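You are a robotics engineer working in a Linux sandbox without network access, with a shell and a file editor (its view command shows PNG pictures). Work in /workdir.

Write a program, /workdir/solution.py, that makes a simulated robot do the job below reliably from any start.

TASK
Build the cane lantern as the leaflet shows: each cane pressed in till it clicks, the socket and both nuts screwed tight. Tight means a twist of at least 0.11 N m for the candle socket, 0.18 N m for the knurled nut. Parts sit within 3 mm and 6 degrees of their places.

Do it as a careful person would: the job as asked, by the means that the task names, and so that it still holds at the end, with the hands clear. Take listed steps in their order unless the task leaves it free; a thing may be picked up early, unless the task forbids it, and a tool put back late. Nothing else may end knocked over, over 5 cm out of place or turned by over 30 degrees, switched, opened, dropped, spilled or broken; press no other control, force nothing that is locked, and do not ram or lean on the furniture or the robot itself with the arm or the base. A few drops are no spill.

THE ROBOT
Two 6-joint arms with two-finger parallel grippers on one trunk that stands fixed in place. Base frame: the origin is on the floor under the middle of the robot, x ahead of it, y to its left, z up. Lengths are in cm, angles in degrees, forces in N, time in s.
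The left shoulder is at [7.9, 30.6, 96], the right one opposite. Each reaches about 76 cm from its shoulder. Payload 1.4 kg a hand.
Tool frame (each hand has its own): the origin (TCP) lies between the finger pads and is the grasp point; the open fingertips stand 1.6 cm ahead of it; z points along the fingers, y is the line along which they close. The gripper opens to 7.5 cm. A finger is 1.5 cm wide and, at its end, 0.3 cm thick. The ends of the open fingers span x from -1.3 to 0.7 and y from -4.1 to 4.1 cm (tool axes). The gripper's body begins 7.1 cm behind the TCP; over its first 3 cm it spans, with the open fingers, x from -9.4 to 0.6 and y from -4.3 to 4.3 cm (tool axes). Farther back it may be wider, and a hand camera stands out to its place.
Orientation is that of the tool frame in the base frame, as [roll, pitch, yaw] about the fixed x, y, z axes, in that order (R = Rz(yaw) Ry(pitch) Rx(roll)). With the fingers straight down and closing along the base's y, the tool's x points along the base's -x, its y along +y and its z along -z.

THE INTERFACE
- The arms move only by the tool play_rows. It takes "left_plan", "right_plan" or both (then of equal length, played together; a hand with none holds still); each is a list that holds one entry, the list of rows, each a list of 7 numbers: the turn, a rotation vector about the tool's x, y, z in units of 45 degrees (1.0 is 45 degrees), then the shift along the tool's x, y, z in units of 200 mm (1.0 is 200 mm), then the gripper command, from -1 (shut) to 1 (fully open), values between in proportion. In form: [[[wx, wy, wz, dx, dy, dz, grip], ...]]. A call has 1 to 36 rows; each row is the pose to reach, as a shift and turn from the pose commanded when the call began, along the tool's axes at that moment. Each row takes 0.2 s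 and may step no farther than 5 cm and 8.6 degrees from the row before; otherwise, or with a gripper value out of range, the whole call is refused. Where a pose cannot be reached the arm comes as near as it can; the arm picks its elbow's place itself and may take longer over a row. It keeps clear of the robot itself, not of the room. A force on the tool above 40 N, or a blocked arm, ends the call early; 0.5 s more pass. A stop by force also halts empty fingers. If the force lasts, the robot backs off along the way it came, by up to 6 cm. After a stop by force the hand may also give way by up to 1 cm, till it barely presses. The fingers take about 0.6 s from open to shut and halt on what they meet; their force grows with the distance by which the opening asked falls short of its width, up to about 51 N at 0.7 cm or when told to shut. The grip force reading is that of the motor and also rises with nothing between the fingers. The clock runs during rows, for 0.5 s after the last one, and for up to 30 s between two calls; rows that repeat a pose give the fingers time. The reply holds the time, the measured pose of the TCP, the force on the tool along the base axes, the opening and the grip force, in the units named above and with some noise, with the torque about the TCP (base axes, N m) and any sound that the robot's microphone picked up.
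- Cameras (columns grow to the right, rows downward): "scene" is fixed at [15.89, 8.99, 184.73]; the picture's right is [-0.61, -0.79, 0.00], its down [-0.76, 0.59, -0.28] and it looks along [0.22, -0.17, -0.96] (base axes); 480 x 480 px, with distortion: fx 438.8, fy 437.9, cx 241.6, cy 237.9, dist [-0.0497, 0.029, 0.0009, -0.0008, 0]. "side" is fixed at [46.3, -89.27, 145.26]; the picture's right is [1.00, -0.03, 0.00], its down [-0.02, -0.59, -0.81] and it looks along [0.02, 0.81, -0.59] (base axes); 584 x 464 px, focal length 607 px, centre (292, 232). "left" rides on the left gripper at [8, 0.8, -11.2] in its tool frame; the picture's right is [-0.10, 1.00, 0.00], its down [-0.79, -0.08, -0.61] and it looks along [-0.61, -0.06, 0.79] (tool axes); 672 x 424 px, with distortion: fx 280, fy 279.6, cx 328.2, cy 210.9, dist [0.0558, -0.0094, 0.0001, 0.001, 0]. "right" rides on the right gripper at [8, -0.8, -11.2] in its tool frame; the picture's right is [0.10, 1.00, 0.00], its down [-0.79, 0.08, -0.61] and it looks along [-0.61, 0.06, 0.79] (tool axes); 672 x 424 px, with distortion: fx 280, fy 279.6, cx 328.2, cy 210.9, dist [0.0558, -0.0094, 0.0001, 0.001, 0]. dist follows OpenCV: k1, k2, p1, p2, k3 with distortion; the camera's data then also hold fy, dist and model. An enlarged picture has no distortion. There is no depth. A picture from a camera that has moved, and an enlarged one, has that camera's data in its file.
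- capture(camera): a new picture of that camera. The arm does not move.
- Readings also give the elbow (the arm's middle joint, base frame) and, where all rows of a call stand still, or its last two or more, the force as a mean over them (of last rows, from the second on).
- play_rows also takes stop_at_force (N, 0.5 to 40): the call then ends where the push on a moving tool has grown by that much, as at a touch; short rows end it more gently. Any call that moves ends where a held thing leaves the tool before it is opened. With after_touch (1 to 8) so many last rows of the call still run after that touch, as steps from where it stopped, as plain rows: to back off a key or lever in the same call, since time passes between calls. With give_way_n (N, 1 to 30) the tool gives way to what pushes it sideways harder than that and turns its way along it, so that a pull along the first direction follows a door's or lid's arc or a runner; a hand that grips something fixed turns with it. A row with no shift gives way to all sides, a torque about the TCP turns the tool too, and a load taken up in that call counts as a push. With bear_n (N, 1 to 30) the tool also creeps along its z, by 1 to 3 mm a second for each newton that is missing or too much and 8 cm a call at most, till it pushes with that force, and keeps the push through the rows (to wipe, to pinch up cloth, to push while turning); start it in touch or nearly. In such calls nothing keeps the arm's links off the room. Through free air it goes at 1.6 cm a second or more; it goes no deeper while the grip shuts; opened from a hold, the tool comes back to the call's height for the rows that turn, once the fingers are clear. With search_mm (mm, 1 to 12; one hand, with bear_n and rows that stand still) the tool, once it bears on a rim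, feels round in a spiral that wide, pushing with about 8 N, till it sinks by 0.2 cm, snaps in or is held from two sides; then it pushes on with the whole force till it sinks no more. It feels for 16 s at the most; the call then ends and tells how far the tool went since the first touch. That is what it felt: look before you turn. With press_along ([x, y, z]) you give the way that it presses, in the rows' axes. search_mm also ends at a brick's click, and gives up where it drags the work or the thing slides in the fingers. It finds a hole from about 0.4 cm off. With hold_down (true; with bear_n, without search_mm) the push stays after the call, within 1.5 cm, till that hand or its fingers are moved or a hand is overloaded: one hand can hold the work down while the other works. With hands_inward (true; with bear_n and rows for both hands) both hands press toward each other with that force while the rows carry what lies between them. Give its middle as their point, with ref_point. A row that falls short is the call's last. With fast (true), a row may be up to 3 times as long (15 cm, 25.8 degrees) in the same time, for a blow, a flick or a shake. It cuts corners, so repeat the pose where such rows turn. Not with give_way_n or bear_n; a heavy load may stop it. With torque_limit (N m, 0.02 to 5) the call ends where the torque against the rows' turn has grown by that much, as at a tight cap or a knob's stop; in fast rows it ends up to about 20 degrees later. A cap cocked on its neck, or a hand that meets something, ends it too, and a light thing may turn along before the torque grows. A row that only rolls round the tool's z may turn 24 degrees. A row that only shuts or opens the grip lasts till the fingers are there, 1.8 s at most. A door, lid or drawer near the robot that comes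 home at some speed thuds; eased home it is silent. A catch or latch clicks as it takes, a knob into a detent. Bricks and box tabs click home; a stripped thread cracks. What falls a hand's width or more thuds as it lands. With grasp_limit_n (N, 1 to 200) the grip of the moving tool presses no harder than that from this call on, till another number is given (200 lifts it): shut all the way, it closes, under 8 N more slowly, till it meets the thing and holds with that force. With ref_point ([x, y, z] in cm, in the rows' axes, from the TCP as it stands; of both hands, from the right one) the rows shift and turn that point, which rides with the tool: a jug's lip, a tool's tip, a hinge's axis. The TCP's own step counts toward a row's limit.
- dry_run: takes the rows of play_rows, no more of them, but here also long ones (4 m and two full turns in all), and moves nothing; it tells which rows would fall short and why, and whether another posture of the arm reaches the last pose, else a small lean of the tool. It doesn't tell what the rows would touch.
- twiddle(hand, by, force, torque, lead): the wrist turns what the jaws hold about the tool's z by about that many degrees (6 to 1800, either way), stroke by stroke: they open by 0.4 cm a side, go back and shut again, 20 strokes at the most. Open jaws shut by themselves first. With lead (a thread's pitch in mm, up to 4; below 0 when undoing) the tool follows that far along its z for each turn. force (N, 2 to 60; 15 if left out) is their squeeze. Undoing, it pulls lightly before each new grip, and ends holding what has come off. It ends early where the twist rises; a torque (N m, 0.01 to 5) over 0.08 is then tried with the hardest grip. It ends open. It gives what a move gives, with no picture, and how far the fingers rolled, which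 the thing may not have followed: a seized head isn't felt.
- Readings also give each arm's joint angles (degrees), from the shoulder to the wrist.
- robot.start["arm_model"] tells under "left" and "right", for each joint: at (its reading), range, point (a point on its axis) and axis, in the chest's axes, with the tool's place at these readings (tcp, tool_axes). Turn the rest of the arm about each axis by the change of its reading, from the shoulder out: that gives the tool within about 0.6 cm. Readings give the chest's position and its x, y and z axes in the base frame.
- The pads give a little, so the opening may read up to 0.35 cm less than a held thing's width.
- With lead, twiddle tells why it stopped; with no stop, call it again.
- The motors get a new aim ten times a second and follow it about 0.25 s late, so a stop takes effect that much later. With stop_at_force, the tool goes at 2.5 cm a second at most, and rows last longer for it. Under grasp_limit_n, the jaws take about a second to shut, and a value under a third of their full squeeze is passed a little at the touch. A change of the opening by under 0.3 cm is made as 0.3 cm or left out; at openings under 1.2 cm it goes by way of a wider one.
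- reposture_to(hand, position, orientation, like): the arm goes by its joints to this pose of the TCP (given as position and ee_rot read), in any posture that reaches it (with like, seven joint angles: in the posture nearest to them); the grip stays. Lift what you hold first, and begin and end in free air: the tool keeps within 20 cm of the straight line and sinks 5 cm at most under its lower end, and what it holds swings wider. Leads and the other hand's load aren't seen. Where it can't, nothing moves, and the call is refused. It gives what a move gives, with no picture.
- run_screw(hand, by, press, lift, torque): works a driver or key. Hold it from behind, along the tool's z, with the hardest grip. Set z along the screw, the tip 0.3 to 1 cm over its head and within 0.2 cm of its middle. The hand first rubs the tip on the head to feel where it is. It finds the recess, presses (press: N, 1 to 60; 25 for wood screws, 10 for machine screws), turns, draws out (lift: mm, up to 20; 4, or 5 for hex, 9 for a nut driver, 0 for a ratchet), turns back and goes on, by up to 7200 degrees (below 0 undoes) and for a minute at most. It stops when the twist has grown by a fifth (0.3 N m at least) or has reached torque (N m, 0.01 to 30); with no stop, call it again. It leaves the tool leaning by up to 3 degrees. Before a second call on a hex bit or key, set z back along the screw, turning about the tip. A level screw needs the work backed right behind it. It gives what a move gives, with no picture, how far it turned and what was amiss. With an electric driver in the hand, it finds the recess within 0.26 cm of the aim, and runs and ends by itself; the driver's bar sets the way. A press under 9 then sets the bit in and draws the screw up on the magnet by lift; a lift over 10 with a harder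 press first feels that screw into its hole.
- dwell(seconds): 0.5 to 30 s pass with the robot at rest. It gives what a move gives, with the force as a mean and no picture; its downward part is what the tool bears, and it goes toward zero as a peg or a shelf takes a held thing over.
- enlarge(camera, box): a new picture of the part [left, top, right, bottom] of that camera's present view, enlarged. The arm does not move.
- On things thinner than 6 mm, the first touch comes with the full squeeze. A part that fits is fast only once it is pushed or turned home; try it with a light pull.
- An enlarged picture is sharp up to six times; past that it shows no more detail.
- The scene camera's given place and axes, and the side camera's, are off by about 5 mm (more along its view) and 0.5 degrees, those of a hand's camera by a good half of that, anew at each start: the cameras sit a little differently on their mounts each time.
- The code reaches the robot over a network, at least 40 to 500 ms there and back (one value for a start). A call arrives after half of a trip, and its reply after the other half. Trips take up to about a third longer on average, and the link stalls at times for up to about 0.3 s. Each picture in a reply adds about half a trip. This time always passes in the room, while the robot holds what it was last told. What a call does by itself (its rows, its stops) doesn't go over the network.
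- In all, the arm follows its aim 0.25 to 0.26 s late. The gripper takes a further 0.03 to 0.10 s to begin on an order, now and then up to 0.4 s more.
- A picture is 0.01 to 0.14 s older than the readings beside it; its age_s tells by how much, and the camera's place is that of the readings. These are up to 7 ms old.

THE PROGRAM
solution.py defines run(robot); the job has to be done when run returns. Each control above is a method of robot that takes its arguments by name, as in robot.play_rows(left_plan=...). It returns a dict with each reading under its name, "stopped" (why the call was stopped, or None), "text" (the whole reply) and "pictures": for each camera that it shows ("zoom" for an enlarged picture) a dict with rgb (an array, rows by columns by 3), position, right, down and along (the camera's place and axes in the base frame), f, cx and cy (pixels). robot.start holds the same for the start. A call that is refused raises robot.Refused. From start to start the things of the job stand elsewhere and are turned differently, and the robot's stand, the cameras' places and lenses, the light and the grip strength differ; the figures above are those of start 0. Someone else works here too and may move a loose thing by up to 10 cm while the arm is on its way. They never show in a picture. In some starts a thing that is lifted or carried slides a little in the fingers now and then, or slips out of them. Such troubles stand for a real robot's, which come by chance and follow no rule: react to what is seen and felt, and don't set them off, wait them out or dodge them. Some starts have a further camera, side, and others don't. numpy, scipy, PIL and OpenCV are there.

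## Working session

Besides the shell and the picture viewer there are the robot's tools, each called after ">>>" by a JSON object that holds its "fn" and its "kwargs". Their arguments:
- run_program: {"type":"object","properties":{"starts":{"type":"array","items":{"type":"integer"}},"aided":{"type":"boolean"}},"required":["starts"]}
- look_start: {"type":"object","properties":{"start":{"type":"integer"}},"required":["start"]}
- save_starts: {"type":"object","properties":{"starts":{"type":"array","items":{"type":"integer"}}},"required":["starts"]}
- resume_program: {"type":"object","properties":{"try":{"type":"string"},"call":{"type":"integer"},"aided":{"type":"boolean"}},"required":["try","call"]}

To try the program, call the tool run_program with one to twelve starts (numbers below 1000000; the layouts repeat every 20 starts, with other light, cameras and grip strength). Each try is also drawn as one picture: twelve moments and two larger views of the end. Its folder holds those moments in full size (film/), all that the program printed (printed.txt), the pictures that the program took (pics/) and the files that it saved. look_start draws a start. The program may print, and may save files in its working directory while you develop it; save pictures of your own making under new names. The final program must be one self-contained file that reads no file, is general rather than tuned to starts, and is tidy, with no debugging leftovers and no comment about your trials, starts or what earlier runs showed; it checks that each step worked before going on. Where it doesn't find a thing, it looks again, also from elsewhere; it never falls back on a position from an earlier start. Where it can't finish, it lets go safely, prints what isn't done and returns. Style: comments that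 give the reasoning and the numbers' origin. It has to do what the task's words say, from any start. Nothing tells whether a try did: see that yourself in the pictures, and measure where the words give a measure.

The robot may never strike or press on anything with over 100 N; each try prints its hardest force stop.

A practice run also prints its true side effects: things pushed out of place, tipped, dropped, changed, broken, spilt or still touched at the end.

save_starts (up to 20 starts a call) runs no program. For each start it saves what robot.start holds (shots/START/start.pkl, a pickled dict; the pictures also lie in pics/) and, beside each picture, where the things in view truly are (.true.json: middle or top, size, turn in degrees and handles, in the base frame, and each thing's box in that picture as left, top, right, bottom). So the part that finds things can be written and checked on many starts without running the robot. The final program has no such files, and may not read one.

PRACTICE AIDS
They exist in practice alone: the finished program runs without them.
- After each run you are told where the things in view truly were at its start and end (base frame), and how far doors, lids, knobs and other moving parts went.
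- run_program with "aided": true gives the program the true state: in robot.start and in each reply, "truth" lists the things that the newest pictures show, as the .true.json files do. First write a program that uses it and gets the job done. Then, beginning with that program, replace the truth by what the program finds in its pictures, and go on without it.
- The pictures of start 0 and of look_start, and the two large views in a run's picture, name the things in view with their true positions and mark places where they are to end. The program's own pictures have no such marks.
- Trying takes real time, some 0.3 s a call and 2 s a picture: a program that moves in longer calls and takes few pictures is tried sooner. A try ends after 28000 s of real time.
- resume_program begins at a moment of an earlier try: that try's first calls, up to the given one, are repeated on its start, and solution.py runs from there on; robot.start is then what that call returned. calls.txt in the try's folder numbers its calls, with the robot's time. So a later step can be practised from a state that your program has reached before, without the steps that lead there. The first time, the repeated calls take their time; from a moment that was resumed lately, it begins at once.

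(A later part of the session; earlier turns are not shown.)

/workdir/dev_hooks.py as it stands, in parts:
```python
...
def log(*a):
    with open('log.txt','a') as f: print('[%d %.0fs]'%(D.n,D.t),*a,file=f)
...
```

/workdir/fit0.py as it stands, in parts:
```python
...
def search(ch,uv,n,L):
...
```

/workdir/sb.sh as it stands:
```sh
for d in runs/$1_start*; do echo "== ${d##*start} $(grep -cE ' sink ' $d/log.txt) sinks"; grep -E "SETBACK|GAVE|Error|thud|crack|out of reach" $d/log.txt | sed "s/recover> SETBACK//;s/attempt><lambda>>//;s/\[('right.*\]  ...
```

```bash
cd /workdir; cat t23.py; echo ------; cat t32.py; echo -----; cat lib.py; echo ----; cat t33.py; ls runs/032_start35 | grep -v "^f0\|^f1" | head -80
```

```text
from lib import *
L=pickle.load(open('tmp/layouts.pkl','rb'));st=pickle.load(open('shots/0/start.pkl','rb'))
def mk(k):
    B=Builder(FakeRobot(st));b=B.bench;P,top,grid,b.others=L[k];b.poses=dict(P)
    tv=TopView.__new__(TopView);tv.top=top;tv.grid=grid;tv.table=74;tv.eye=np.array([15.9,9,184.7]);tv.likely=np.min([flat_distance(grid,a.shoulder) for a in B.arms],0)<76;b.top_view=tv
    b.look_out=lambda n:None
    out=[]
    def d(p,n): return '%s:%s%d/%.1f'%(n[0]+n[-1],p.arm.side[0],round(180-tilt_of(p.take)),p.cost)
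    def take(name,plan): out.append(d(plan,name));plan.arm.name=name;del b.poses[name]
    def set_down(arm,put,place): b.poses[arm.name]=place;out.append('->(%.0f,%.0f,%.0f)'%(*place[:2,3],bearing(place[:,0])))
    B.take=take;B.hands.set_down=set_down
    return B,out
for k in map(int,sys.argv[1:]):
    t=time.time();B,out=mk(k);b=B.bench
    try:
        B.place_foot();out.append('|')
        for n in('socket','candle','glass'):
            s=B.seat_of(n);B.fetch(n,s);B.note_fitted(n,s)
        B.share_out_holes();out.append('|')
        for arm in B.arms:
            side=arm.side;rack=side+' rack'
            for i in range(6):
                free = [k for k in B.halves[side] if 'cane %d' % k not in B.fitted]
                station = max(free, key=lambda k: flat_distance(B.on_lantern(STATIONS[k])[:3, 3], arm.shoulder))
                name, seat, place = 'cane %d' % station, B.seat_of('cane', station), min(B.racked[side])
                start = levelled(b.poses[rack], b.table) @ frame(RACK_PLACES[place])
                p = B.planner.plan(name, start, B.on_lantern(seat), 45, [arm]);out.append('%d/%.0f'%(round(180-tilt_of(p.take)),p.cost) if p else 'NONE')
                B.racked[side].remove(place);b.shapes[rack] = rack_with(B.racked[side]);B.note_fitted(name,seat)
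        out.append('|')
        for n,st_ in(('ring',None),('nut 1',0),('nut 2',7)):
            s=B.seat_of(n,st_);B.fetch(n,s);B.note_fitted(n,s)
    except Setback as e: out.append('FAIL '+str(e))
    print(k,*out,'%.0fs'%(time.time()-t),flush=True)
------
import sys
K=sys.argv[1:];sys.argv=sys.argv[:1]
exec(open('t23.py').read())
for k,name,p in ((2,'glass',(79.0,-23.4)),(14,'glass',(74.1,-3.8)),(16,'nut 2',(77.2,22)),(18,'nut 1',(77.5,34)),(17,'candle',(73.5,7))):
    B,out=mk(k);b=B.bench;B.place_foot();b.poses[name]=upright([*p,74])
    if 'nut' in name:
        for s in B.racked: B.note_racked(s,[])
    arm=b.nearest_arm(b.poses[name][:3,3]);n=len(b.viewpoints(arm,b.poses[name][:3,3],b.shapes[name],2))
    try: B.fetch(name,B.seat_of(name,0 if 'nut' in name else None))
    except Setback as e: out.append(str(e))
    print(k,n,*out,flush=True)
-----
import glob,pickle,sys,time,json
for _f in sorted(glob.glob('/workdir/src/[a-x]_*.py')): exec(compile(open(_f).read(),_f,'exec'))
np.set_printoptions(precision=2,suppress=True,linewidth=160)
def overlay(fit,im=None):
    im=fit.view.rgb[...,::-1].copy() if im is None else im
    for c in fit.view.fingers:
        p=fit.view.project(c);cv2.polylines(im,[np.int32(p[ConvexHull(p).vertices])],True,(255,128,0),1)
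    if hasattr(fit,'on_edge'):
      for p,o in zip(fit.pixels,fit.on_edge): cv2.circle(im,tuple(np.int32(p*16)),12,(0,255,0) if o else (0,0,255),-1,cv2.LINE_AA,4)
    return im
class FakeRobot:
    def __init__(s,st): s.start=st
def scatter(series,xr,yr,title='',size=(440,300)):
    im=np.full((size[1],size[0],3),255,np.uint8);X=lambda x:int((x-xr[0])/(xr[1]-xr[0])*size[0]);Y=lambda y:int((yr[1]-y)/(yr[1]-yr[0])*size[1])
    cv2.line(im,(0,Y(0)),(size[0],Y(0)),(150,)*3);cv2.line(im,(X(0),0),(X(0),size[1]),(150,)*3);cv2.rectangle(im,(0,0),(size[0]-1,size[1]-1),(0,0,0))
    for (xs,ys),c in zip(series,[(255,0,0),(0,0,255),(0,160,0),(0,0,0)]):
        for x,y in zip(xs,ys): cv2.circle(im,(X(x),Y(y)),2,c,-1)
    cv2.putText(im,'%s x%s y%s'%(title,xr,yr),(4,14),0,.45,(0,0,0));return im
----
from lib import *
run,lo,hi=sys.argv[1],int(sys.argv[2]),int(sys.argv[3])
for side,n,q0,qc,qr,q,k in pickle.load(open('runs/%s/plays.pkl'%run,'rb')):
    if lo<=n<=hi: print(n,side,'cmd',qc[-1].round(1),'q',q)
after_0158.pkl
after_0275.pkl
after_0313.pkl
after_0355.pkl
after_0392.pkl
after_0430.pkl
after_0465.pkl
after_0500.pkl
after_0537.pkl
after_0576.pkl
after_0612.pkl
after_0650.pkl
after_0686.pkl
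after_0721.pkl
after_0757.pkl
after_0792.pkl
after_0833.pkl
after_0961.pkl
after_1180.pkl
calls.txt
ck_00.pkl
ck_01.pkl
ck_02.pkl
ck_03.pkl
ck_04.pkl
ck_05.pkl
ck_06.pkl
ck_07.pkl
ck_08.pkl
ck_09.pkl
ck_10.pkl
ck_11.pkl
ck_12.pkl
ck_13.pkl
ck_14.pkl
ck_15.pkl
ck_16.pkl
ck_17.pkl
ck_18.pkl
ck_19.pkl
ck_20.pkl
ck_21.pkl
film
film.png
log.txt
pics
plays.pkl
printed.txt
solution.py
```

```bash
cd /workdir; bash sb.sh 032 8; sed -n 1301,1345p runs/032_start35/log.txt | cut -c1-190; echo ...; sed -n 1480,1533p runs/032_start35/log.txt | cut -c1-230
```

```text
== 30 27 sinks
== 31 28 sinks
== 32 31 sinks
[306 543s]  Lost('the candle is not where it was') fit>fetch>take>approach>spot>best_fit>
== 33 20 sinks
== 35 44 sinks
[1405 2200s]  Lost('the foot is not where it was') fit>lower_into>line_up>aim>spot>best_fit>
[1428 2222s]  Lost('the foot is not where it was') attempt>recover>survey>
[1438 2222s]  Lost('the foot is not where it was') attempt>recover>survey>
[1448 2222s]  Lost('the foot is not where it was') attempt>recover>survey>
[1458 2222s] GAVE UP 22 nut 2 the foot is not where it was
== 37 34 sinks
[1097 2014s]  Lost('the nut 2 is not where it was') fit>fetch>shift>take>approach>spot>best_fit>
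== 39 33 sinks
[1417 2472s]  Setback('the fingers missed the nut 2') tighten>
[1423 2480s]  Setback('the foot has shifted, so its grasp is planned anew') tighten>approach>
== 42 19 sinks
== 43 2 sinks
[169 316s]    play_rows {'right hand out of reach, approached as far as the arm can': "row 4 (row 4: the arm can't take that pose from this posture; short by 1.0 cm and 0
[169 316s]  Setback('a move was cut short') fit>_let_go>let_go>move>run_rows>
[184 336s]  Lost('the socket is not where it was') fit>fetch>look_out>
[199 352s]  Lost('the socket is not where it was') fit>fetch>look_out>
[214 369s]  Lost('the socket is not where it was') fit>fetch>look_out>
[229 385s] GAVE UP 2 the socket the socket is not where it was
== 54 24 sinks
[579 991s]    play_rows {'right hand out of reach, approached as far as the arm can': "row 2 (row 2: the arm can't take that pose from this posture; short by 0.3 cm and 0
[1304 2253s]    play_rows {'left hand out of reach, approached as far as the arm can': "row 4 (row 4: the arm can't take that pose from this posture; short by 0.3 cm and 
[1307 2256s]    play_rows {'left hand out of reach, approached as far as the arm can': "row 1 (row 1: the arm can't take that pose from this posture; short by 0.8 cm and 
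[1307 2256s]  Setback('a move was cut short') fit>_let_go>let_go>move>run_rows>
[1318 2264s]  Lost('the nut 2 is not where it was') attempt>recover>survey>
[1328 2264s]  Lost('the nut 2 is not where it was') attempt>recover>survey>
[1338 2264s]  Lost('the nut 2 is not where it was') attempt>recover>survey>
[1348 2264s] GAVE UP 22 nut 2 the nut 2 is not where it was
== 56 23 sinks
== 58 25 sinks
[1219 1959s] lower_into> left nut 2 [45.22 -4.68 85.06] heading 3 lean 20
[1221 1965s]    fit f1221_220.jpg r7.8 sup 0.95 n 370 step [ 0.12  0.32  0.12  0.25  0.1  -2.35]
[1221 1965s]   spot foot [39.64 -6.88 74.02] yaw -164.7 tilt 0.3 TRUE [40.8, -7.4] z[74.0, 84.0] yaw 14.0 tilt 0
[1224 1970s]    fit f1224_221.jpg r1.3 sup 1.00 n 16 step [ 0.04  0.01 -0.03 -0.03 -0.7   0.02]
[1224 1970s]    fit f1224_222.jpg r1.3 sup 1.00 n 16 step [ 0.05  0.01 -0.04 -0.03 -1.02  0.02]
[1224 1970s]   look_in_hand nut 2 sup 1.00 [45.17 -2.52 86.35] yaw 10.4 tilt 1.6 pinch [0.22 0.   1.65] mid -0.01 
[1227 1974s]    fit f1227_223.jpg r7.8 sup 0.97 n 239 step [-0.01  0.29  0.17  0.09 -0.06 -0.12]
[1227 1974s]   spot foot [39.73 -7.16 74.07] yaw -164.8 tilt 0.1 TRUE [40.8, -7.4] z[74.0, 84.0] yaw 14.0 tilt 0
[1228 1975s]   steer z 85.16 miss [-0.22 -0.3   0.27 -0.36 -0.51 -0.37]
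[1229 1976s]   steer z 84.86 miss [-0.47  0.01 -0.67  0.56  0.48 -0.32]
[1230 1976s]    fit f1230_224.jpg r7.8 sup 0.96 n 220 step [-0.11  0.01  0.21  0.13 -0.03  0.09]
[1230 1976s]   spot foot [39.83 -7.15 74.11] yaw -164.7 tilt 0.1 TRUE [40.8, -7.4] z[74.0, 84.0] yaw 14.0 tilt 0
[1231 1977s]   steer z 84.70 miss [-0.2  -0.19 -0.21  0.1   0.34 -0.08]
[1232 1978s]   steer z 84.70 miss [-0.07 -0.15 -0.   -0.27 -0.16 -0.03]
[1233 1979s]   steer z 84.70 miss [-0.03 -0.17  0.48 -0.36 -0.35  0.04]
[1234 1980s]   steer z 84.70 miss [-0.08 -0.06  0.08 -0.18 -0.05  0.01]
[1235 1981s]   steer z 84.42 miss [-0.09 -0.04  0.11 -0.08 -0.06  0.04]
[1236 1982s]   steer z 84.14 miss [ 0.04 -0.1   0.22 -0.27 -0.26  0.07]
[1237 1983s]   steer z 83.86 miss [ 0.05 -0.07  0.2  -0.18 -0.06  0.11]
[1238 1984s]   steer z 83.58 miss [ 0.06 -0.07  0.46 -0.18 -0.16  0.1 ]
[1239 1986s]   press 3 z 83.94 miss [ 0.02 -0.05  0.03 -0.28 -0.06  0.08] F [1.9, -1.5, 3.1]
[1240 1988s]   steer z 85.17 miss [ 0.11 -0.08  0.32 -0.36 -0.24  0.04]
[1240 1988s]   sounded nut 2 [ 0.11  0.01 -0.18]
[1241 1989s]   steer z 84.80 miss [ 0.15  0.06  0.19 -0.24 -0.22 -0.13]
[1242 1990s]   steer z 84.45 miss [ 0.02  0.08  0.02  0.03  0.17 -0.12]
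[1243 1991s]   steer z 84.45 miss [ 0.02  0.09  0.02  0.02  0.17 -0.22]
[1244 1992s]   steer z 84.45 miss [ 0.14  0.03 -0.17 -0.06 -0.16  0.13]
[1245 1993s]   steer z 84.45 miss [ 0.1   0.11  0.11 -0.06 -0.15  0.14]
[1246 1994s]   steer z 84.45 miss [ 0.05  0.03  0.08 -0.05 -0.16  0.03]
[1247 1995s]   steer z 84.12 miss [ 0.07 -0.    0.11 -0.06 -0.16  0.03]
[1248 1996s]   steer z 83.79 miss [ 0.07 -0.01  0.4  -0.06 -0.26  0.03]
[1249 1998s]   press 3 z 84.09 miss [ 0.02  0.03  0.05  0.13 -0.26  0.09] F [2.8, -1.7, 3.9]
[1250 1999s]   press 5 z 84.04 miss [ 0.05  0.1   0.01  0.22 -0.16  0.12] F [-3.6, 2.9, 1.7]
[1250 1999s]   sink nut 2 0.95
[1251 2001s]   steer z 85.30 miss [-0.17  0.07 -0.32  0.23  0.35  0.05]
[1252 2002s]   steer z 84.80 miss [-0.14  0.04 -0.33  0.41  0.35  0.01]
[1253 2003s]   steer z 84.45 miss [-0.06 -0.05 -0.05  0.13  0.03  0.  ]
[1254 2004s]   steer z 84.45 miss [ 0.06 -0.07  0.07 -0.05 -0.16  0.03]
[1255 2005s]   steer z 84.45 miss [-0.14  0.08 -0.3   0.31  0.23  0.08]
[1256 2006s]   steer z 84.45 miss [-0.04  0.04 -0.08  0.04  0.03  0.07]
[1257 2007s]   steer z 84.12 miss [ 0.09  0.01  0.11 -0.06 -0.06  0.14]
[1258 2008s]   steer z 83.79 miss [ 0.04  0.01  0.39 -0.16 -0.07  0.11]
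[1259 2010s]   press 3 z 84.09 miss [ 0.01 -0.03  0.03  0.03  0.14 -0.02] F [-2.6, 3.3, 1.1]
[1260 2012s]   press 5 z 84.01 miss [-0.02 -0.01  0.03  0.03  0.14 -0.02] F [-2.6, 2.8, 3.1]
[1260 2012s]   sink nut 2 0.94
...
[1383 2169s]   sink nut 2 0.99
[1384 2171s]   steer z 85.38 miss [ 0.09 -0.07  0.79 -0.74 -0.62 -0.06]
[1385 2172s]   steer z 84.88 miss [-0.07 -0.01 -0.1   0.08  0.28 -0.15]
[1386 2173s]   steer z 84.53 miss [ 0.04 -0.06 -0.12 -0.12  0.08 -0.11]
[1387 2174s]   steer z 84.20 miss [-0.01 -0.05  0.17 -0.12  0.07 -0.12]
[1388 2175s]   steer z 83.87 miss [-0.08  0.04  0.44 -0.12  0.06 -0.12]
[1389 2177s]   press 3 z 84.22 miss [-0.15  0.14  0.   -0.04  0.16 -0.08] F [-2.0, 1.1, 1.3]
[1390 2178s]   press 5 z 84.12 miss [-0.14  0.06  0.02  0.06  0.17 -0.15] F [-4.2, 3.4, 2.1]
[1390 2178s]   sink nut 2 0.96
[1391 2180s]   steer z 85.38 miss [-0.42  0.41 -0.25  0.83  0.88  0.01]
[1392 2181s]   steer z 84.88 miss [ 0.09 -0.08  0.15 -0.09 -0.12 -0.03]
[1393 2182s]   steer z 84.53 miss [-0.05  0.04 -0.06  0.27  0.27  0.01]
[1394 2183s]   steer z 84.20 miss [ 0.07 -0.03  0.23  0.08  0.07  0.04]
[1395 2184s]   steer z 83.87 miss [ 0.15  0.02  0.54 -0.11 -0.12  0.07]
[1396 2186s]   press 3 z 84.32 miss [-0.05  0.03 -0.06 -0.03  0.06 -0.09] F [-1.5, 0.7, 0.9]
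[1397 2188s]   press 5 z 84.16 miss [-0.12  0.08  0.01  0.07  0.05 -0.06] F [0.8, -0.8, 4.6]
[1397 2188s]   sink nut 2 0.99
[1398 2190s]   steer z 85.38 miss [ 0.1  -0.03  0.43 -0.56 -0.52  0.1 ]
[1402 2196s]    fit f1402_229.jpg r1.3 sup 1.00 n 15 step [-0.11 -0.    0.05  0.08 -0.8  -0.05]
[1402 2196s]    fit f1402_230.jpg r1.3 sup 1.00 n 16 step [-0.17 -0.01  0.15  0.07 -2.72 -0.05]
[1402 2196s]   look_in_hand nut 2 sup 1.00 [45.69  0.6  85.66] yaw 10.6 tilt 0.4 pinch [0.28 0.01 1.42] mid 0.00 
[1405 2200s]    fit f1405_231.jpg r7.8 sup 0.12 n 224 step [ 0.99  0.02 -0.08 -0.01  0.   -2.21]
[1405 2200s]    fit f1405_232.jpg r7.8 sup 0.14 n 218 step [ 1.09  0.17 -0.12  0.01 -0.    1.01]
[1405 2200s]    fit f1405_233.jpg r7.8 sup 0.17 n 272 step [-1.7   0.06  0.13  0.    0.02 -0.84]
[1405 2200s]    fit f1405_234.jpg r7.8 sup 0.14 n 264 step [-1.08  0.56  0.24  0.02 -0.    0.99]
[1405 2200s]    fit f1405_235.jpg r7.8 sup 0.17 n 261 step [-1.33  0.29  0.28  0.    0.01 -0.92]
[1405 2200s] recover> SETBACK Lost('the foot is not where it was') [('right', None, 4.04, None), ('left', 'nut 2', 2.44, None)] attempt><lambda>>fit>lower_into>line_up>aim>spot>best_fit>
[1406 2201s]   grip (0,) width 2.44
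[1409 2208s]    fit f1409_236.jpg r1.3 sup 1.00 n 15 step [-0.   -0.    0.02  0.08 -0.89 -0.05]
[1409 2208s]    fit f1409_237.jpg r1.3 sup 1.00 n 16 step [-0.04 -0.01  0.08  0.06 -2.32 -0.04]
[1409 2208s]   look_in_hand nut 2 sup 1.00 [54.81 23.14 76.25] yaw 0.1 tilt 1.7 pinch [0.27 0.   1.44] mid 0.00 
[1410 2210s]   steer z 74.90 miss [-0.09 -0.39  0.21 -0.42 -0.65  0.  ]
[1411 2211s]   steer z 74.48 miss [-0.23 -0.23 -0.03 -0.23 -0.07 -0.17]
[1412 2212s]   steer z 74.17 miss [-0.16 -0.26  0.17 -0.25 -0.17 -0.17]
[1413 2212s]   steer z 73.85 miss [-0.12 -0.33  0.23 -0.26 -0.28 -0.17]
[1414 2213s]   steer z 73.53 miss [-0.11 -0.23  0.54 -0.27 -0.27 -0.17]
[1415 2214s]   steer z 73.97 miss [ 0.   -0.14  0.14 -0.05 -0.2  -0.1 ]
[1416 2216s]   grip (4.0,) width 3.96
[1427 2222s]   scene_views
[1428 2222s]   TRUTH foot [40.8, -7.2] z74.0 y16.0 t0; candle [40.8, -7.2] z77.2 y171.0 t0; glass [40.8, -7.2] z75.8 y130.0 t0; ring [40.7, -7.2] z81.6 y-139.0 t0; socket [40.8, -7.2] z75.8 y163.0 t0
[1428 2222s]   found {'nut 2': (54.7, 23.1)}
[1428 2222s] recover> SETBACK Lost('the foot is not where it was') [('right', None, 4.04, None), ('left', None, 3.96, None)] attempt>recover>survey>
[1437 2222s]   scene_views
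[1438 2222s]   TRUTH foot [40.8, -7.2] z74.0 y16.0 t0; candle [40.8, -7.2] z77.2 y171.0 t0; glass [40.8, -7.2] z75.8 y130.0 t0; ring [40.7, -7.2] z81.6 y-139.0 t0; socket [40.8, -7.2] z75.8 y163.0 t0
[1438 2222s]   found {'nut 2': (54.7, 23.1)}
[1438 2222s] recover> SETBACK Lost('the foot is not where it was') [('right', None, 4.04, None), ('left', None, 3.96, None)] attempt>recover>survey>
[1447 2222s]   scene_views
[1448 2222s]   TRUTH foot [40.8, -7.2] z74.0 y16.0 t0; candle [40.8, -7.2] z77.2 y171.0 t0; glass [40.8, -7.2] z75.8 y130.0 t0; ring [40.7, -7.2] z81.6 y-139.0 t0; socket [40.8, -7.2] z75.8 y163.0 t0
[1448 2222s]   found {'nut 2': (55.0, 23.1)}
[1448 2222s] recover> SETBACK Lost('the foot is not where it was') [('right', None, 4.04, None), ('left', None, 3.96, None)] attempt>recover>survey>
[1457 2222s]   scene_views
[1458 2222s]   TRUTH foot [40.8, -7.2] z74.0 y16.0 t0; candle [40.8, -7.2] z77.2 y171.0 t0; glass [40.8, -7.2] z75.8 y130.0 t0; ring [40.7, -7.2] z81.6 y-139.0 t0; socket [40.8, -7.2] z75.8 y163.0 t0
[1458 2222s]   found {'nut 2': (54.7, 23.1)}
[1458 2222s] GAVE UP 22 nut 2 the foot is not where it was
```

```bash
cd /workdir; python3 t23.py 0 1 2 3 4 5 6 7 8 9 > tmp/p_a.txt 2>&1 & python3 t23.py 10 11 12 13 14 15 16 17 18 19 > tmp/p_b.txt 2>&1; wait; cat tmp/p_a.txt tmp/p_b.txt | sed -E 's/\|[^|]*\|([^|]*)$/| .. |\1/'
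```

```text
0 rg:l20/1.0 ->(59,9,0) ft:r10/0.5 ->(40,4,105) | st:r20/3.5 ce:r10/0.2 gs:r10/0.5 | .. | rg:l10/2.8 n1:l38/4.1 ->(48,33,0) n1:l0/2.5 n2:l30/1.9 ->(48,33,0) n2:l10/2.3 24s
1 ft:l10/1.3 ->(40,-4,75) | st:l20/3.5 ce:r10/0.3 gs:r45/4.4 ->(52,-17,0) gs:r10/0.2 | .. | rg:l0/1.9 n1:l38/3.0 ->(50,23,0) n1:l10/2.5 n2:l45/4.2 ->(48,11,0) n2:l20/3.4 25s
2 ft:l20/1.8 ->(39,-7,60) | st:r20/3.8 ce:r10/0.3 gs:r60/8.2 ->(57,-17,0) gs:r20/0.9 | .. | rg:l0/2.1 n1:r0/3.3 n2:l20/3.5 21s
3 rg:l10/0.6 ->(55,9,0) ft:r20/1.8 ->(35,8,0) | st:r0/4.3 ce:l0/0.5 gs:r10/0.3 | .. | rg:l10/2.2 n1:l0/2.2 n2:l0/2.5 18s
4 ft:l10/0.4 ->(36,-4,0) | st:r20/3.7 ce:l0/0.2 gs:r20/0.9 | .. | rg:l10/1.7 n1:l20/3.3 n2:l30/2.9 ->(50,33,0) n2:l0/2.4 18s
5 gs:r0/0.0 ->(48,-41,0) ft:l20/1.4 ->(39,-8,30) | st:l20/3.5 ce:r20/0.9 gs:r0/0.1 | .. | rg:l0/2.1 n1:l20/3.4 n2:r38/3.4 ->(50,-19,0) n2:r0/2.4 20s
6 ft:r20/2.2 ->(39,13,135) | st:r20/3.7 ce:r20/0.8 gs:r20/0.9 | .. | rg:l10/2.4 n1:l30/2.0 ->(47,38,0) n1:l0/2.4 n2:l0/3.4 21s
7 st:l0/0.0 ->(38,17,0) ft:r38/3.7 ->(40,3,90) | st:l20/3.5 ce:r10/0.3 gs:r10/0.2 | .. | rg:l0/1.3 n1:l30/1.9 ->(50,26,0) n1:l0/2.2 n2:l10/4.2 18s
8 ft:r0/0.7 ->(40,-9,45) | st:r20/4.1 ce:r0/0.2 gs:r30/1.9 | .. | rg:l0/2.3 n1:l20/3.3 n2:r0/2.3 17s
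9 ft:r10/0.7 ->(41,-4,75) | st:r20/3.7 ce:r0/0.3 gs:l38/3.3 ->(45,38,0) gs:l10/0.5 | .. | rg:l0/2.0 n1:l10/2.5 n2:r30/1.9 ->(49,-18,0) n2:r0/2.4 22s
10 rg:l20/1.3 ->(65,34,0) ft:r0/0.4 ->(35,8,0) | st:l20/4.3 ce:r38/3.0 ->(50,-29,0) ce:r10/0.2 gs:l38/3.4 ->(30,-9,0) gs:l0/0.1 | .. | rg:l0/2.7 n1:l20/3.1 n2:l0/2.4 23s
11 n1:l0/0.0 ->(39,43,0) ft:r20/0.9 ->(41,4,105) | st:r20/3.5 ce:l45/5.1 ->(54,13,0) ce:l10/0.4 gs:r10/0.6 | .. | rg:l0/2.1 n1:l0/2.4 n2:l38/3.0 ->(49,18,0) n2:l10/2.3 22s
12 ft:r10/0.9 ->(36,-7,0) | st:r20/3.5 ce:r10/0.3 gs:r0/0.1 | .. | rg:l10/1.8 n1:l20/3.4 n2:l0/2.4 16s
13 | st:l20/3.8 ce:r10/1.7 gs:r20/0.9 | .. | rg:l0/1.7 n1:l0/2.1 n2:l10/3.1 18s
14 ft:r20/1.6 ->(45,-9,45) | st:r20/3.7 ce:r0/0.3 gs:r60/7.9 ->(57,-22,0) gs:r20/0.9 | .. | rg:l10/2.7 n1:r38/3.0 ->(50,-25,0) n1:r10/2.6 n2:l0/0.2 ->(48,33,0) n2:l30/4.9 27s
15 ft:r0/1.1 ->(38,-5,0) | st:r20/3.5 ce:l30/2.0 gs:r38/3.0 ->(49,-18,0) gs:r0/0.1 | .. | rg:l10/1.8 n1:l20/3.4 n2:l53/6.9 ->(55,23,0) n2:l10/2.6 22s
16 ft:r10/0.9 ->(44,-9,45) | st:r20/3.7 ce:r10/0.2 gs:r10/0.2 | .. | rg:r0/2.6 n1:r38/3.0 ->(50,-24,0) n1:r10/2.3 n2:l55/10.3 ->(53,12,0) n2:l30/4.8 26s
17 ft:r10/0.5 ->(42,3,105) | st:r20/3.6 ce:l53/6.1 ->(55,12,0) ce:l20/0.9 gs:r10/0.4 | .. | rg:l0/2.0 n1:r38/3.1 ->(48,-15,0) n1:r20/3.6 n2:l10/5.8 23s
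18 ft:l10/0.4 ->(44,-3,90) | st:r20/3.5 ce:r20/0.9 gs:l50/5.4 ->(51,10,0) gs:l10/0.3 | .. | rg:l0/2.1 n1:l53/8.7 ->(56,22,0) n1:l10/2.7 n2:l20/6.1 25s
19 ft:l0/0.3 ->(36,-4,0) | st:r20/3.4 ce:r0/1.6 gs:l0/0.5 | .. | rg:l10/1.7 n1:l10/2.5 n2:l30/1.9 ->(50,33,0) n2:l0/2.4 17s
```

```bash
cd /workdir; cat t35.py; cat t34.py; python3 t34.py 032 nut soc | cut -c1-200
```

```text
from lib import *
import re
for f in sorted(glob.glob('runs/%s_*/log.txt'%sys.argv[1])):
    L=open(f).read().split('\n');on=False
    for i,l in enumerate(L):
        if '] lower_into> ' in l:
            on=sys.argv[2] in l;h=float(re.search(r'heading (\S+)',l)[1]);ax=toward(h+np.array([0,90]));tag=f[14:16]+' '+l.split()[3][0]+l.split()[-1];out=[]
        if not on: continue
        if 'look_in_hand' in l: ms=[];out.append('|')
        if '  sink ' in l:
            m=Hands.likeliest(ms)+ax[:,:2]@np.array(re.search(r'miss \[(.*?)\]',L[i-1])[1].split()[:2],float);ms.append(m);out.append('%d,%d'%tuple(np.round(m*100))+(':%s'%l.split()[-1][1:] if len(sys.argv)>3 else ''))
        if '  lower_into height' in l or 'SETBACK' in l: print(tag,*out,l.split()[-1][:5]);on=False
import re,sys,glob,numpy as np
# per part: number of sinks, in-hand points, sounding
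for f in sorted(glob.glob('runs/%s_*/log.txt'%sys.argv[1])):
    L=open(f).read().split('\n');out=[]
    for i,l in enumerate(L):
        if '] lower_into> ' in l:
            m=re.search(r'> (\w)\w+ (\w+).*lean (\d+)',l);out.append([m[2][:3],m[1]+m[3],0,'',''])
        if not out: continue
        if '  sink ' in l: out[-1][2]+=1
        if 'look_in_hand' in l and out[-1][2]==0: out[-1][3]=re.search(r' n (\d+)',L[i-1])[1]
        if 'sounded' in l and out[-1][2]==0: out[-1][4]='%+.2f'%float(l.replace(']',' ').split()[-1])
    print(f[14:17],*['%s:%s x%d n%s%s |'%tuple(o) for o in out if o[0] in sys.argv[2:] or o[2]>2])
30/ soc:r0 x6 n50+0.02 | nut:l0 x1 n23-0.05 | nut:r0 x4 n24-0.08 |
31/ soc:r20 x7 n42+0.06 | nut:l20 x2 n16-0.06 | nut:r0 x2 n21-0.07 |
32/ soc:r20 x4 n57-0.02 | rin:l10 x11 n318 | nut:l20 x1 n18+0.01 | nut:l0 x1 n22-0.06 |
33/ soc:l20 x1 n49+0.00 | nut:l10 x2 n16-0.05 | nut:l0 x2 n22-0.05 |
35/ soc:r20 x3 n57-0.05 | nut:l20 x10 n19+0.04 | nut:l20 x16 n16-0.18 |
37/ soc:l20 x1 n56+0.09 | nut:l0 x1 n22-0.06 | nut:r10 x17 n18-0.01 |
39/ soc:r20 x3 n56+0.22 | nut:l10 x4 n16-0.10 | nut:l20 x9 n14-0.04 |
42/ soc:r20 x1 n57+0.21 | nut:r0 x2 n23-0.07 | nut:l10 x1 n19-0.09 |
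43/ soc:r0 x2 n49-0.07 |
54/ soc:r20 x1 n55+0.03 | nut:r10 x1 n18-0.03 | nut:l30 x3 n22+0.00 |
56/ soc:r20 x2 n55+0.05 | can:l30 x3 n70 | nut:r10 x1 n17-0.01 | nut:l30 x3 n25-0.07 |
58/ soc:r20 x1 n54-0.02 | can:r30 x3 n70 | can:l30 x3 n72 | nut:l20 x1 n16+0.06 | nut:l20 x3 n20-0.00 |
```

```bash
cd /workdir; python3 t35.py 032 nut | cut -c1-200; echo; python3 t35.py 032 soc | cut -c1-200;  python3 t35.py 032 ring | cut -c1-200
```

```text
30 l0 | -1,2 0.78
30 r0 | 21,-1 23,-14 17,-5 -7,0 0.74
31 l20 | 0,-13 5,6 0.76
31 r0 | 30,2 12,1 0.73
32 l20 | 2,8 0.78
32 l0 | 10,0 0.76
33 l10 | 22,-4 11,-1 0.76
33 l0 | 17,-4 1,-4 0.77
35 l20 | 5,5 14,-2 -14,5 16,-5 -3,4 28,-5 -3,4 13,4 | 15,-5 -2,-13 0.79
35 l20 | 16,10 2,-1 21,-8 7,8 19,14 -6,0 23,-7 18,25 | 11,5 -12,18 -2,-3 21,-12 29,-10 2,16 8,10 13,12 | attem
37 l0 | 14,-3 0.75
37 r10 | 0,3 15,-2 22,-4 -5,5 13,-5 17,9 40,-11 1,-6 | 12,-5 -7,7 19,-7 5,6 18,12 -7,2 20,6 36,-4 | 1,0 0.77
39 l10 | 12,7 6,9 20,-8 -12,-5 0.82
39 l20 | 11,4 -9,2 17,-2 -8,-1 27,-2 3,-14 -8,-4 -3,-7 | 1,-5 0.81
42 r0 | 7,5 7,-4 0.73
42 l10 | 15,12 0.78
54 r10 | 4,6 0.76
54 l30 | 15,-4 4,-15 -4,-16 0.72
56 r10 | 2,2 0.74
56 l30 | 14,0 10,-4 -6,-9 0.80
58 l20 | 13,3 0.74
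58 l20 | 10,-7 2,-2 19,-5 0.81

30 r0 | 22,-11 20,-7 15,-2 11,1 2,11 20,9 0.28
31 r20 | 27,-6 9,15 7,6 0,10 14,2 4,-10 2,7 0.33
32 r20 | 17,-13 -2,7 12,-1 34,8 0.31
33 l20 | 17,-10 0.34
35 r20 | 10,12 8,8 21,-7 0.33
37 l20 | 16,-3 0.32
39 r20 | 5,-10 4,1 29,1 0.30
42 r20 | 25,-11 0.18
43 r0 | 18,5 -2,12 0.19
54 r20 | 7,13 0.30
56 r20 | 1,-2 21,6 0.29
58 r20 | 15,13 0.31
30 l0 | -5,-6 0.17
31 l10 | -23,-11 0.34
32 l10 | 1,7 -4,-1 -8,-3 -10,-11 1,3 35,-13 3,-4 -1,-2 | 10,0 13,-10 -20,-15 0.05
33 l0 | -10,-12 0.23
35 l0 | -34,-18 0.04
37 l0 | -1,15 -0.07
39 l0 | 19,-5 -2,-21 0.30
42 l0 | -6,-14 0.05
54 l0 | 7,-9 0.04
56 l10 | -4,1 -0.02
58 l0 | 31,-12 -6,-19 0.02
```

```bash
cd /workdir; L=runs/032_start39/log.txt; n=$(grep -n "fingers missed" $L | cut -d: -f1); sed -n "$((n-62)),$((n+22))p" $L | cut -c1-200
```

```text
[1365 2393s]   steer z 84.84 miss [ 0.19  0.1   0.04  0.09 -0.45  0.1 ]
[1366 2394s]   grip (4.0,) width 4.03
[1367 2394s]    fit f1367_246.jpg r7.8 sup 0.88 n 218 step [-0.03 -0.02  0.43 -0.33  0.13 -0.09]
[1367 2394s]   spot foot [36.36 -4.25 74.66] yaw 0.8 tilt 0.4 TRUE [36.3, -4.4] z[74.0, 84.0] yaw -180.0 tilt 0
[1368 2400s]   turn z 85.74 134-0  lag -0.7 off [-0.8  -0.25  0.31] M 0.00
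[1369 2401s]   steer z 84.93 miss [-0.05 -0.05  0.11 -0.08 -0.02  0.03]
[1370 2403s]   grip (0, 30) width 2.51
[1371 2405s]   turn z 84.67 0-22 7 lag 0.3 off [-0.2  -0.04 -0.07] M 0.09
[1372 2408s]   turn z 84.59 22-45 7 lag 1.2 off [-0.23 -0.12 -0.14] M 0.13
[1373 2410s]    play_rows {'stopped': 'stopped in row 4 (left hand): the torque grew by the amount asked; the commanded pose is now the measured one', 'stopped in row 4 (left hand)': 'the torque grew 
[1373 2410s]   turn z 84.63 45-68 7 lag 11.3 off [-0.22 -0.15 -0.1 ] M 0.04
[1374 2411s]   steer z 84.63 miss [ 0.25  0.11 -0.08  0.13 -0.18  0.3 ]
[1375 2412s]   grip (4.0,) width 3.97
[1376 2412s]    fit f1376_247.jpg r7.8 sup 0.89 n 283 step [-0.06  0.06  0.4  -0.54  0.17 -0.04]
[1376 2412s]   spot foot [36.3  -4.19 74.64] yaw 0.8 tilt 0.6 TRUE [36.3, -4.4] z[74.0, 84.0] yaw -180.0 tilt 0
[1377 2416s]   turn z 85.07 56-0  lag -0.6 off [-0.21  0.   -0.34] M -0.03
[1378 2417s]   steer z 84.91 miss [ 0.59  0.24 -0.61  0.28 -0.75  0.15]
[1379 2418s]   grip (0, 200) width 2.39
[1380 2421s]   turn z 84.04 0-1 12 lag -0.2 off [ 0.58  0.33 -0.23] M -0.10
[1381 2422s]   turn z 84.00 1-2 12 lag -0.3 off [ 0.69  0.35 -0.27] M -0.09
[1382 2423s]   turn z 84.00 2-4 12 lag 0.3 off [ 0.71  0.35 -0.27] M -0.04
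[1383 2424s]   turn z 84.00 4-5 12 lag 0.3 off [ 0.76  0.34 -0.27] M -0.02
[1384 2426s]   turn z 83.99 5-6 12 lag 0.3 off [ 0.79  0.34 -0.28] M 0.02
[1385 2427s]   turn z 83.99 6-8 12 lag 1.0 off [ 0.8   0.33 -0.28] M 0.11
[1386 2429s]    play_rows {'stopped': 'stopped in row 3 (left hand): the held thing left the tool; the commanded pose is now the measured one', 'stopped in row 3 (left hand)': 'the held thing left the
[1386 2429s]   turn z 84.10 8-9 12 lag 0.9 off [ 1.16  0.61 -0.17] M 0.01
[1387 2431s]   turn z 83.89 9-10 12 lag 0.5 off [ 0.99  0.61 -0.38] M 0.04
[1388 2432s]   turn z 83.90 10-11 12 lag 0.9 off [ 1.    0.6  -0.37] M 0.04
[1389 2433s]   turn z 83.89 11-12 12 lag 0.7 off [ 1.02  0.56 -0.38] M 0.01
[1390 2434s]   turn z 83.89 12-14 12 lag 0.9 off [ 1.03  0.56 -0.38] M 0.05
[1391 2436s]   turn z 83.92 14-15 12 lag 0.6 off [ 1.06  0.53 -0.35] M 0.05
[1392 2437s]   turn z 83.90 15-16 12 lag 1.1 off [ 1.04  0.52 -0.37] M 0.05
[1393 2438s]   turn z 83.91 16-18 12 lag 0.7 off [ 1.05  0.5  -0.36] M 0.05
[1394 2440s]   turn z 83.90 18-19 12 lag 0.8 off [ 1.03  0.51 -0.37] M 0.08
[1395 2441s]   turn z 83.90 19-20 12 lag 0.9 off [ 1.07  0.48 -0.37] M 0.05
[1396 2442s]   turn z 83.89 20-21 12 lag 0.9 off [ 1.09  0.46 -0.38] M 0.06
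[1397 2443s]   turn z 83.89 21-22 12 lag 0.8 off [ 1.09  0.45 -0.38] M 0.04
[1398 2444s]   turn z 83.89 22-24 12 lag 1.1 off [ 1.1   0.44 -0.38] M 0.01
[1399 2446s]   turn z 83.89 24-25 12 lag 0.7 off [ 1.1   0.42 -0.38] M 0.05
[1400 2447s]   turn z 83.89 25-26 12 lag 1.2 off [ 1.11  0.41 -0.38] M 0.07
[1401 2448s]   turn z 83.89 26-28 12 lag 0.9 off [ 1.11  0.4  -0.38] M 0.06
[1402 2450s]   turn z 83.91 28-29 12 lag 0.8 off [ 1.13  0.37 -0.36] M 0.06
[1403 2451s]   turn z 83.91 29-30 12 lag 0.8 off [ 1.14  0.35 -0.36] M 0.02
[1404 2452s]   turn z 83.90 30-31 12 lag 0.8 off [ 1.14  0.34 -0.37] M 0.05
[1405 2453s]   turn z 83.91 31-32 12 lag 0.8 off [ 1.15  0.32 -0.36] M 0.01
[1406 2455s]   turn z 83.92 32-34 12 lag 0.7 off [ 1.15  0.31 -0.35] M 0.05
[1407 2456s]   turn z 83.91 34-35 12 lag 1.0 off [ 1.13  0.31 -0.35] M 0.03
[1408 2457s]   turn z 83.92 35-36 12 lag 0.6 off [ 1.15  0.28 -0.35] M 0.03
[1409 2458s]   turn z 83.92 36-38 12 lag 0.9 off [ 1.14  0.28 -0.35] M 0.03
[1410 2460s]   turn z 83.90 38-39 12 lag 0.6 off [ 1.15  0.26 -0.37] M 0.03
[1411 2461s]   turn z 83.90 39-40 12 lag 0.9 off [ 1.16  0.25 -0.37] M 0.04
[1412 2463s]   steer z 83.90 miss [ 0.32  0.16  0.15 -0.02 -0.09  0.1 ]
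[1413 2464s]   grip (4.0,) width 4.0
[1414 2464s]    fit f1414_248.jpg r7.8 sup 0.42 n 252 step [-0.98 -0.92  0.39 -0.35  0.09 -1.31]
[1414 2464s]    fit f1414_249.jpg r7.8 sup 0.34 n 247 step [-0.79 -1.01  0.18 -0.25 -0.04 -3.38]
[1414 2464s]    fit f1414_250.jpg r7.8 sup 0.82 n 253 step [-1.06 -0.75  0.39 -0.45  0.33 -2.68]
[1414 2464s]    fit f1414_251.jpg r7.8 sup 0.66 n 259 step [-0.65 -1.1   0.38 -0.46  0.04 -4.24]
[1414 2464s]    fit f1414_252.jpg r7.8 sup 0.43 n 237 step [-1.15 -0.58  0.38 -0.27  0.21 -3.33]
[1414 2464s]   spot foot [35.36 -5.09 74.62] yaw 6.1 tilt 0.6 TRUE [35.6, -5.1] z[74.0, 84.0] yaw -174.0 tilt 0
[1415 2468s]   turn z 84.86 45-0  lag -0.8 off [-0.22  0.14 -0.55] M 0.00
[1416 2469s]   steer z 84.91 miss [ 0.23  0.13 -0.49  0.44 -0.48 -0.25]
[1417 2472s]   grip (0, 30) width 0.0
[1417 2472s] recover> SETBACK Setback('the fingers missed the nut 2') [('right', None, 4.03, None), ('left', 'nut 2', 0.0, None)] attempt><lambda>>tighten>
[1418 2473s]   grip (4.0,) width 4.0
[1420 2475s]   after nut 2  TRUE [34.1, -5.9] z[74.0, 84.0] yaw -166.0 tilt 0
[1420 2475s] approach> left nut 2 [29.19 -5.75 85.48] heading 36 lean 0
[1423 2480s]    fit f1423_253.jpg r7.8 sup 0.19 n 315 step [-0.77 -0.8   0.11 -0.11  0.11  3.44]
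[1423 2480s]    fit f1423_254.jpg r7.8 sup 0.17 n 332 step [ 0.22 -0.69 -0.33 -0.01  0.02  0.58]
[1423 2480s]    fit f1423_255.jpg r7.8 sup 0.93 n 307 step [-1.65 -0.44  0.42 -0.31  0.56  0.31]
[1423 2480s]   spot foot [33.86 -5.92 74.65] yaw 14.4 tilt 0.6 TRUE [34.1, -5.9] z[74.0, 84.0] yaw -166.0 tilt 0
[1423 2480s] recover> SETBACK Setback('the foot has shifted, so its grasp is planned anew') [('right', None, 4.03, None), ('left', None, 4.0, None)] attempt><lambda>>tighten>approach>
[1423 2480s] approach> right nut 2 [27.86 -7.46 85.48] heading -241 lean 0
[1427 2496s]    fit f1427_256.jpg r7.8 sup 0.98 n 248 step [ 0.37  0.26  0.46  0.16 -0.34  0.22]
[1427 2496s]   spot foot [34.16 -5.57 74.7 ] yaw 14.6 tilt 0.4 TRUE [34.1, -5.9] z[74.0, 84.0] yaw -166.0 tilt 0
[1429 2500s]   steer z 86.91 miss [ 0.01  0.03 -0.2  -0.06 -0.02 -0.13]
[1430 2501s]   steer z 85.91 miss [-0.01  0.04 -0.09 -0.06 -0.03 -0.03]
[1431 2502s]   steer z 85.31 miss [-0.1   0.02 -0.12 -0.23  0.1   0.16]
[1432 2503s]   steer z 84.91 miss [ 0.04  0.02  0.03 -0.06 -0.03  0.07]
[1433 2505s]   grip (0, 30) width 2.45
[1434 2507s]   turn z 84.62 0-22 7 lag 1.2 off [-0.12  0.03 -0.13] M 0.02
[1435 2508s]    play_rows {'stopped': 'stopped in row 4 (right hand): the torque grew by the amount asked; the commanded pose is now the measured one', 'stopped in row 4 (right hand)': 'the torque gre
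[1435 2508s]   turn z 84.64 22-45 7 lag 6.5 off [-0.07 -0.04 -0.1 ] M -0.02
[1436 2510s]   steer z 84.64 miss [ 0.01  0.01 -0.02 -0.   -0.   -0.1 ]
[1437 2511s]   grip (4.0,) width 3.94
[1438 2511s]    fit f1438_257.jpg r7.8 sup 0.98 n 313 step [-0.03 -0.06  0.42  0.09 -0.18  0.04]
```

```bash
cd /workdir; cat > t38.py <<'E'
import re,sys,glob,numpy as np
for f in sorted(glob.glob('runs/%s_*/log.txt'%sys.argv[1])):
    L=open(f).read().split('\n');off=[];pre=[];z=[]
    for i,l in enumerate(L):
        m=re.search(r'turn z \S+ \S+ (7|12) lag (\S+) off \[(.*?)\]',l)
        if m: v=np.array(m[3].split(),float);off.append(np.hypot(*v[:2]));z.append(v[2])
        if re.search(r'grip \(0, (30|200)\)',l) and 'steer' in L[i-1]:
            v=np.array(re.search(r'miss \[(.*?)\]',L[i-1])[1].split(),float);pre.append((np.hypot(*v[:2]),v[2]))
    if off: pre=np.array(pre);print(f[14:16],'off',np.percentile(off,[50,90,99,100]).round(2),'z',np.percentile(z,[0,50,100]).round(2),'pre-grip miss',np.percentile(pre[:,0],[50,90,100]).round(2),'z',np.percentile(pre[:,1],[0,10,50,90,100]).round(2))
E
python3 t38.py 032; ls runs/032_start35/pics | tail -12
```

```text
30 off [0.14 0.29 0.32 0.38] z [-0.26 -0.16 -0.04] pre-grip miss [0.07 0.14 0.31] z [-0.42 -0.2  -0.03  0.07  0.22]
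31 off [0.1  0.2  0.28 0.3 ] z [-0.3  -0.17 -0.06] pre-grip miss [0.1  0.17 0.32] z [-0.29 -0.15 -0.03  0.14  0.21]
32 off [0.13 0.23 0.35 0.37] z [-0.35 -0.21  0.  ] pre-grip miss [0.09 0.16 0.25] z [-0.5  -0.19 -0.04  0.06  0.19]
33 off [0.13 0.22 0.29 0.32] z [-0.32 -0.17 -0.06] pre-grip miss [0.06 0.12 0.23] z [-0.41 -0.15 -0.04  0.06  0.24]
35 off [0.12 0.22 0.28 0.29] z [-0.36 -0.2  -0.01] pre-grip miss [0.09 0.17 0.22] z [-0.45 -0.13  0.01  0.1   0.15]
37 off [0.13 0.24 0.31 0.37] z [-0.23 -0.15  0.02] pre-grip miss [0.09 0.14 0.25] z [-0.39 -0.2  -0.02  0.09  0.25]
39 off [0.21 1.16 1.19 1.31] z [-0.45 -0.18  0.  ] pre-grip miss [0.07 0.13 0.64] z [-0.61 -0.13 -0.04  0.11  0.16]
42 off [0.08 0.15 0.25 0.27] z [-0.3  -0.18 -0.01] pre-grip miss [0.09 0.15 0.29] z [-0.55 -0.23 -0.01  0.1   0.29]
43 off [0.22 0.22 0.22 0.22] z [-0.11 -0.11 -0.11] pre-grip miss [0.1  0.13 0.14] z [0.02 0.03 0.05 0.18 0.21]
54 off [0.18 0.25 0.27 0.31] z [-0.18 -0.08  0.05] pre-grip miss [0.09 0.22 0.99] z [-1.68 -0.14 -0.02  0.15  0.23]
56 off [0.16 0.31 0.4  0.43] z [-0.31 -0.12 -0.04] pre-grip miss [0.07 0.15 0.21] z [-0.24 -0.13 -0.01  0.13  0.4 ]
58 off [0.13 0.3  0.44 0.46] z [-0.3  -0.16  0.  ] pre-grip miss [0.06 0.12 0.31] z [-0.38 -0.14  0.    0.11  0.23]
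910_zoom.json
910_zoom.png
913_zoom.json
913_zoom.png
916_zoom.json
916_zoom.png
987_zoom.json
987_zoom.png
991_zoom.json
991_zoom.png
994_zoom.json
994_zoom.png
```

```bash
cd /workdir; sed -n 150,160p runs/032_start43/log.txt | cut -c1-330; python3 t33.py 032_start43 163 170; grep -h "left the tool" runs/03[12]_*/log.txt | cut -c1-100; grep -c "out of reach" runs/032_*/log.txt
```

```text
[162 305s]   steer z 76.83 miss [-0.11 -0.16 -0.07 -0.34  0.21  0.16]
[163 306s]   steer z 76.54 miss [-0.01  0.02  0.19  0.08 -0.03  0.15]
[164 307s]   steer z 76.24 miss [ 0.02  0.01  0.42  0.08 -0.03  0.15]
[165 309s]   press 3 z 76.56 miss [-0.09 -0.1  -0.41 -0.31  0.13  0.26] F [1.9, 0.7, 0.2]
[165 309s]   sink socket 0.19
[165 309s]   lower_into height 0.19
[166 311s]   turn z 77.83 0-38 7 lag 0.9 off [ 0.2   0.09 -0.11] M 0.03
[167 313s]   steer z 76.04 miss [ 0.03 -0.    0.16 -0.12 -0.07 -0.  ]
[168 314s]   grip (4.2,) width 4.18
[169 316s]    play_rows {'right hand out of reach, approached as far as the arm can': "row 4 (row 4: the arm can't take that pose from this posture; short by 1.0 cm and 0.0 degrees)"}
[169 316s] recover> SETBACK Setback('a move was cut short') [('right', None, 4.18, None), ('left', None, 4.6, None)] attempt><lambda>>fit>_let_go>let_go>move>run_rows>
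163 right cmd [ 57.1  64.8  46.2  67.5  89.1 -55.4] q [ 57.1  65.   46.1  67.7  88.5 -55.4]
164 right cmd [ 57.1  64.9  46.5  67.   89.1 -55.4] q [ 57.1  65.   46.2  67.6  88.5 -55.4]
165 right cmd [ 57.1  65.8  46.6  67.3  88.5 -55.4] q [ 57.1  65.5  46.4  67.2  88.5 -55.5]
166 right cmd [ 54.4  79.1  25.2  76.9  87.6 -20.4] q [ 54.4  76.2  25.3  77.3  88.1 -21.3]
167 right cmd [ 54.4  75.5  25.8  77.1  88.6 -21.4] q [ 54.4  76.1  25.1  77.6  88.3 -21.3]
168 right cmd [ 54.4  75.5  25.8  77.1  88.6 -21.4] q [ 54.5  76.1  24.4  77.8  88.3 -21.3]
169 right cmd [ 54.5  79.7   9.   89.6  88.3 -21.4] q [ 54.4  79.5  14.2  85.   88.3 -21.3]
170 right cmd [-71.5   0.2 112.6  55.7  87.6  -0.2] q [-71.7   0.9 110.1  58.   87.4  -0.9]
[1386 2429s]    play_rows {'stopped': 'stopped in row 3 (left hand): the held thing left the tool; t
runs/032_start30/log.txt:0
runs/032_start31/log.txt:0
runs/032_start32/log.txt:0
runs/032_start33/log.txt:0
runs/032_start35/log.txt:0
runs/032_start37/log.txt:0
runs/032_start39/log.txt:0
runs/032_start42/log.txt:0
runs/032_start43/log.txt:1
runs/032_start54/log.txt:3
runs/032_start56/log.txt:0
runs/032_start58/log.txt:0
```

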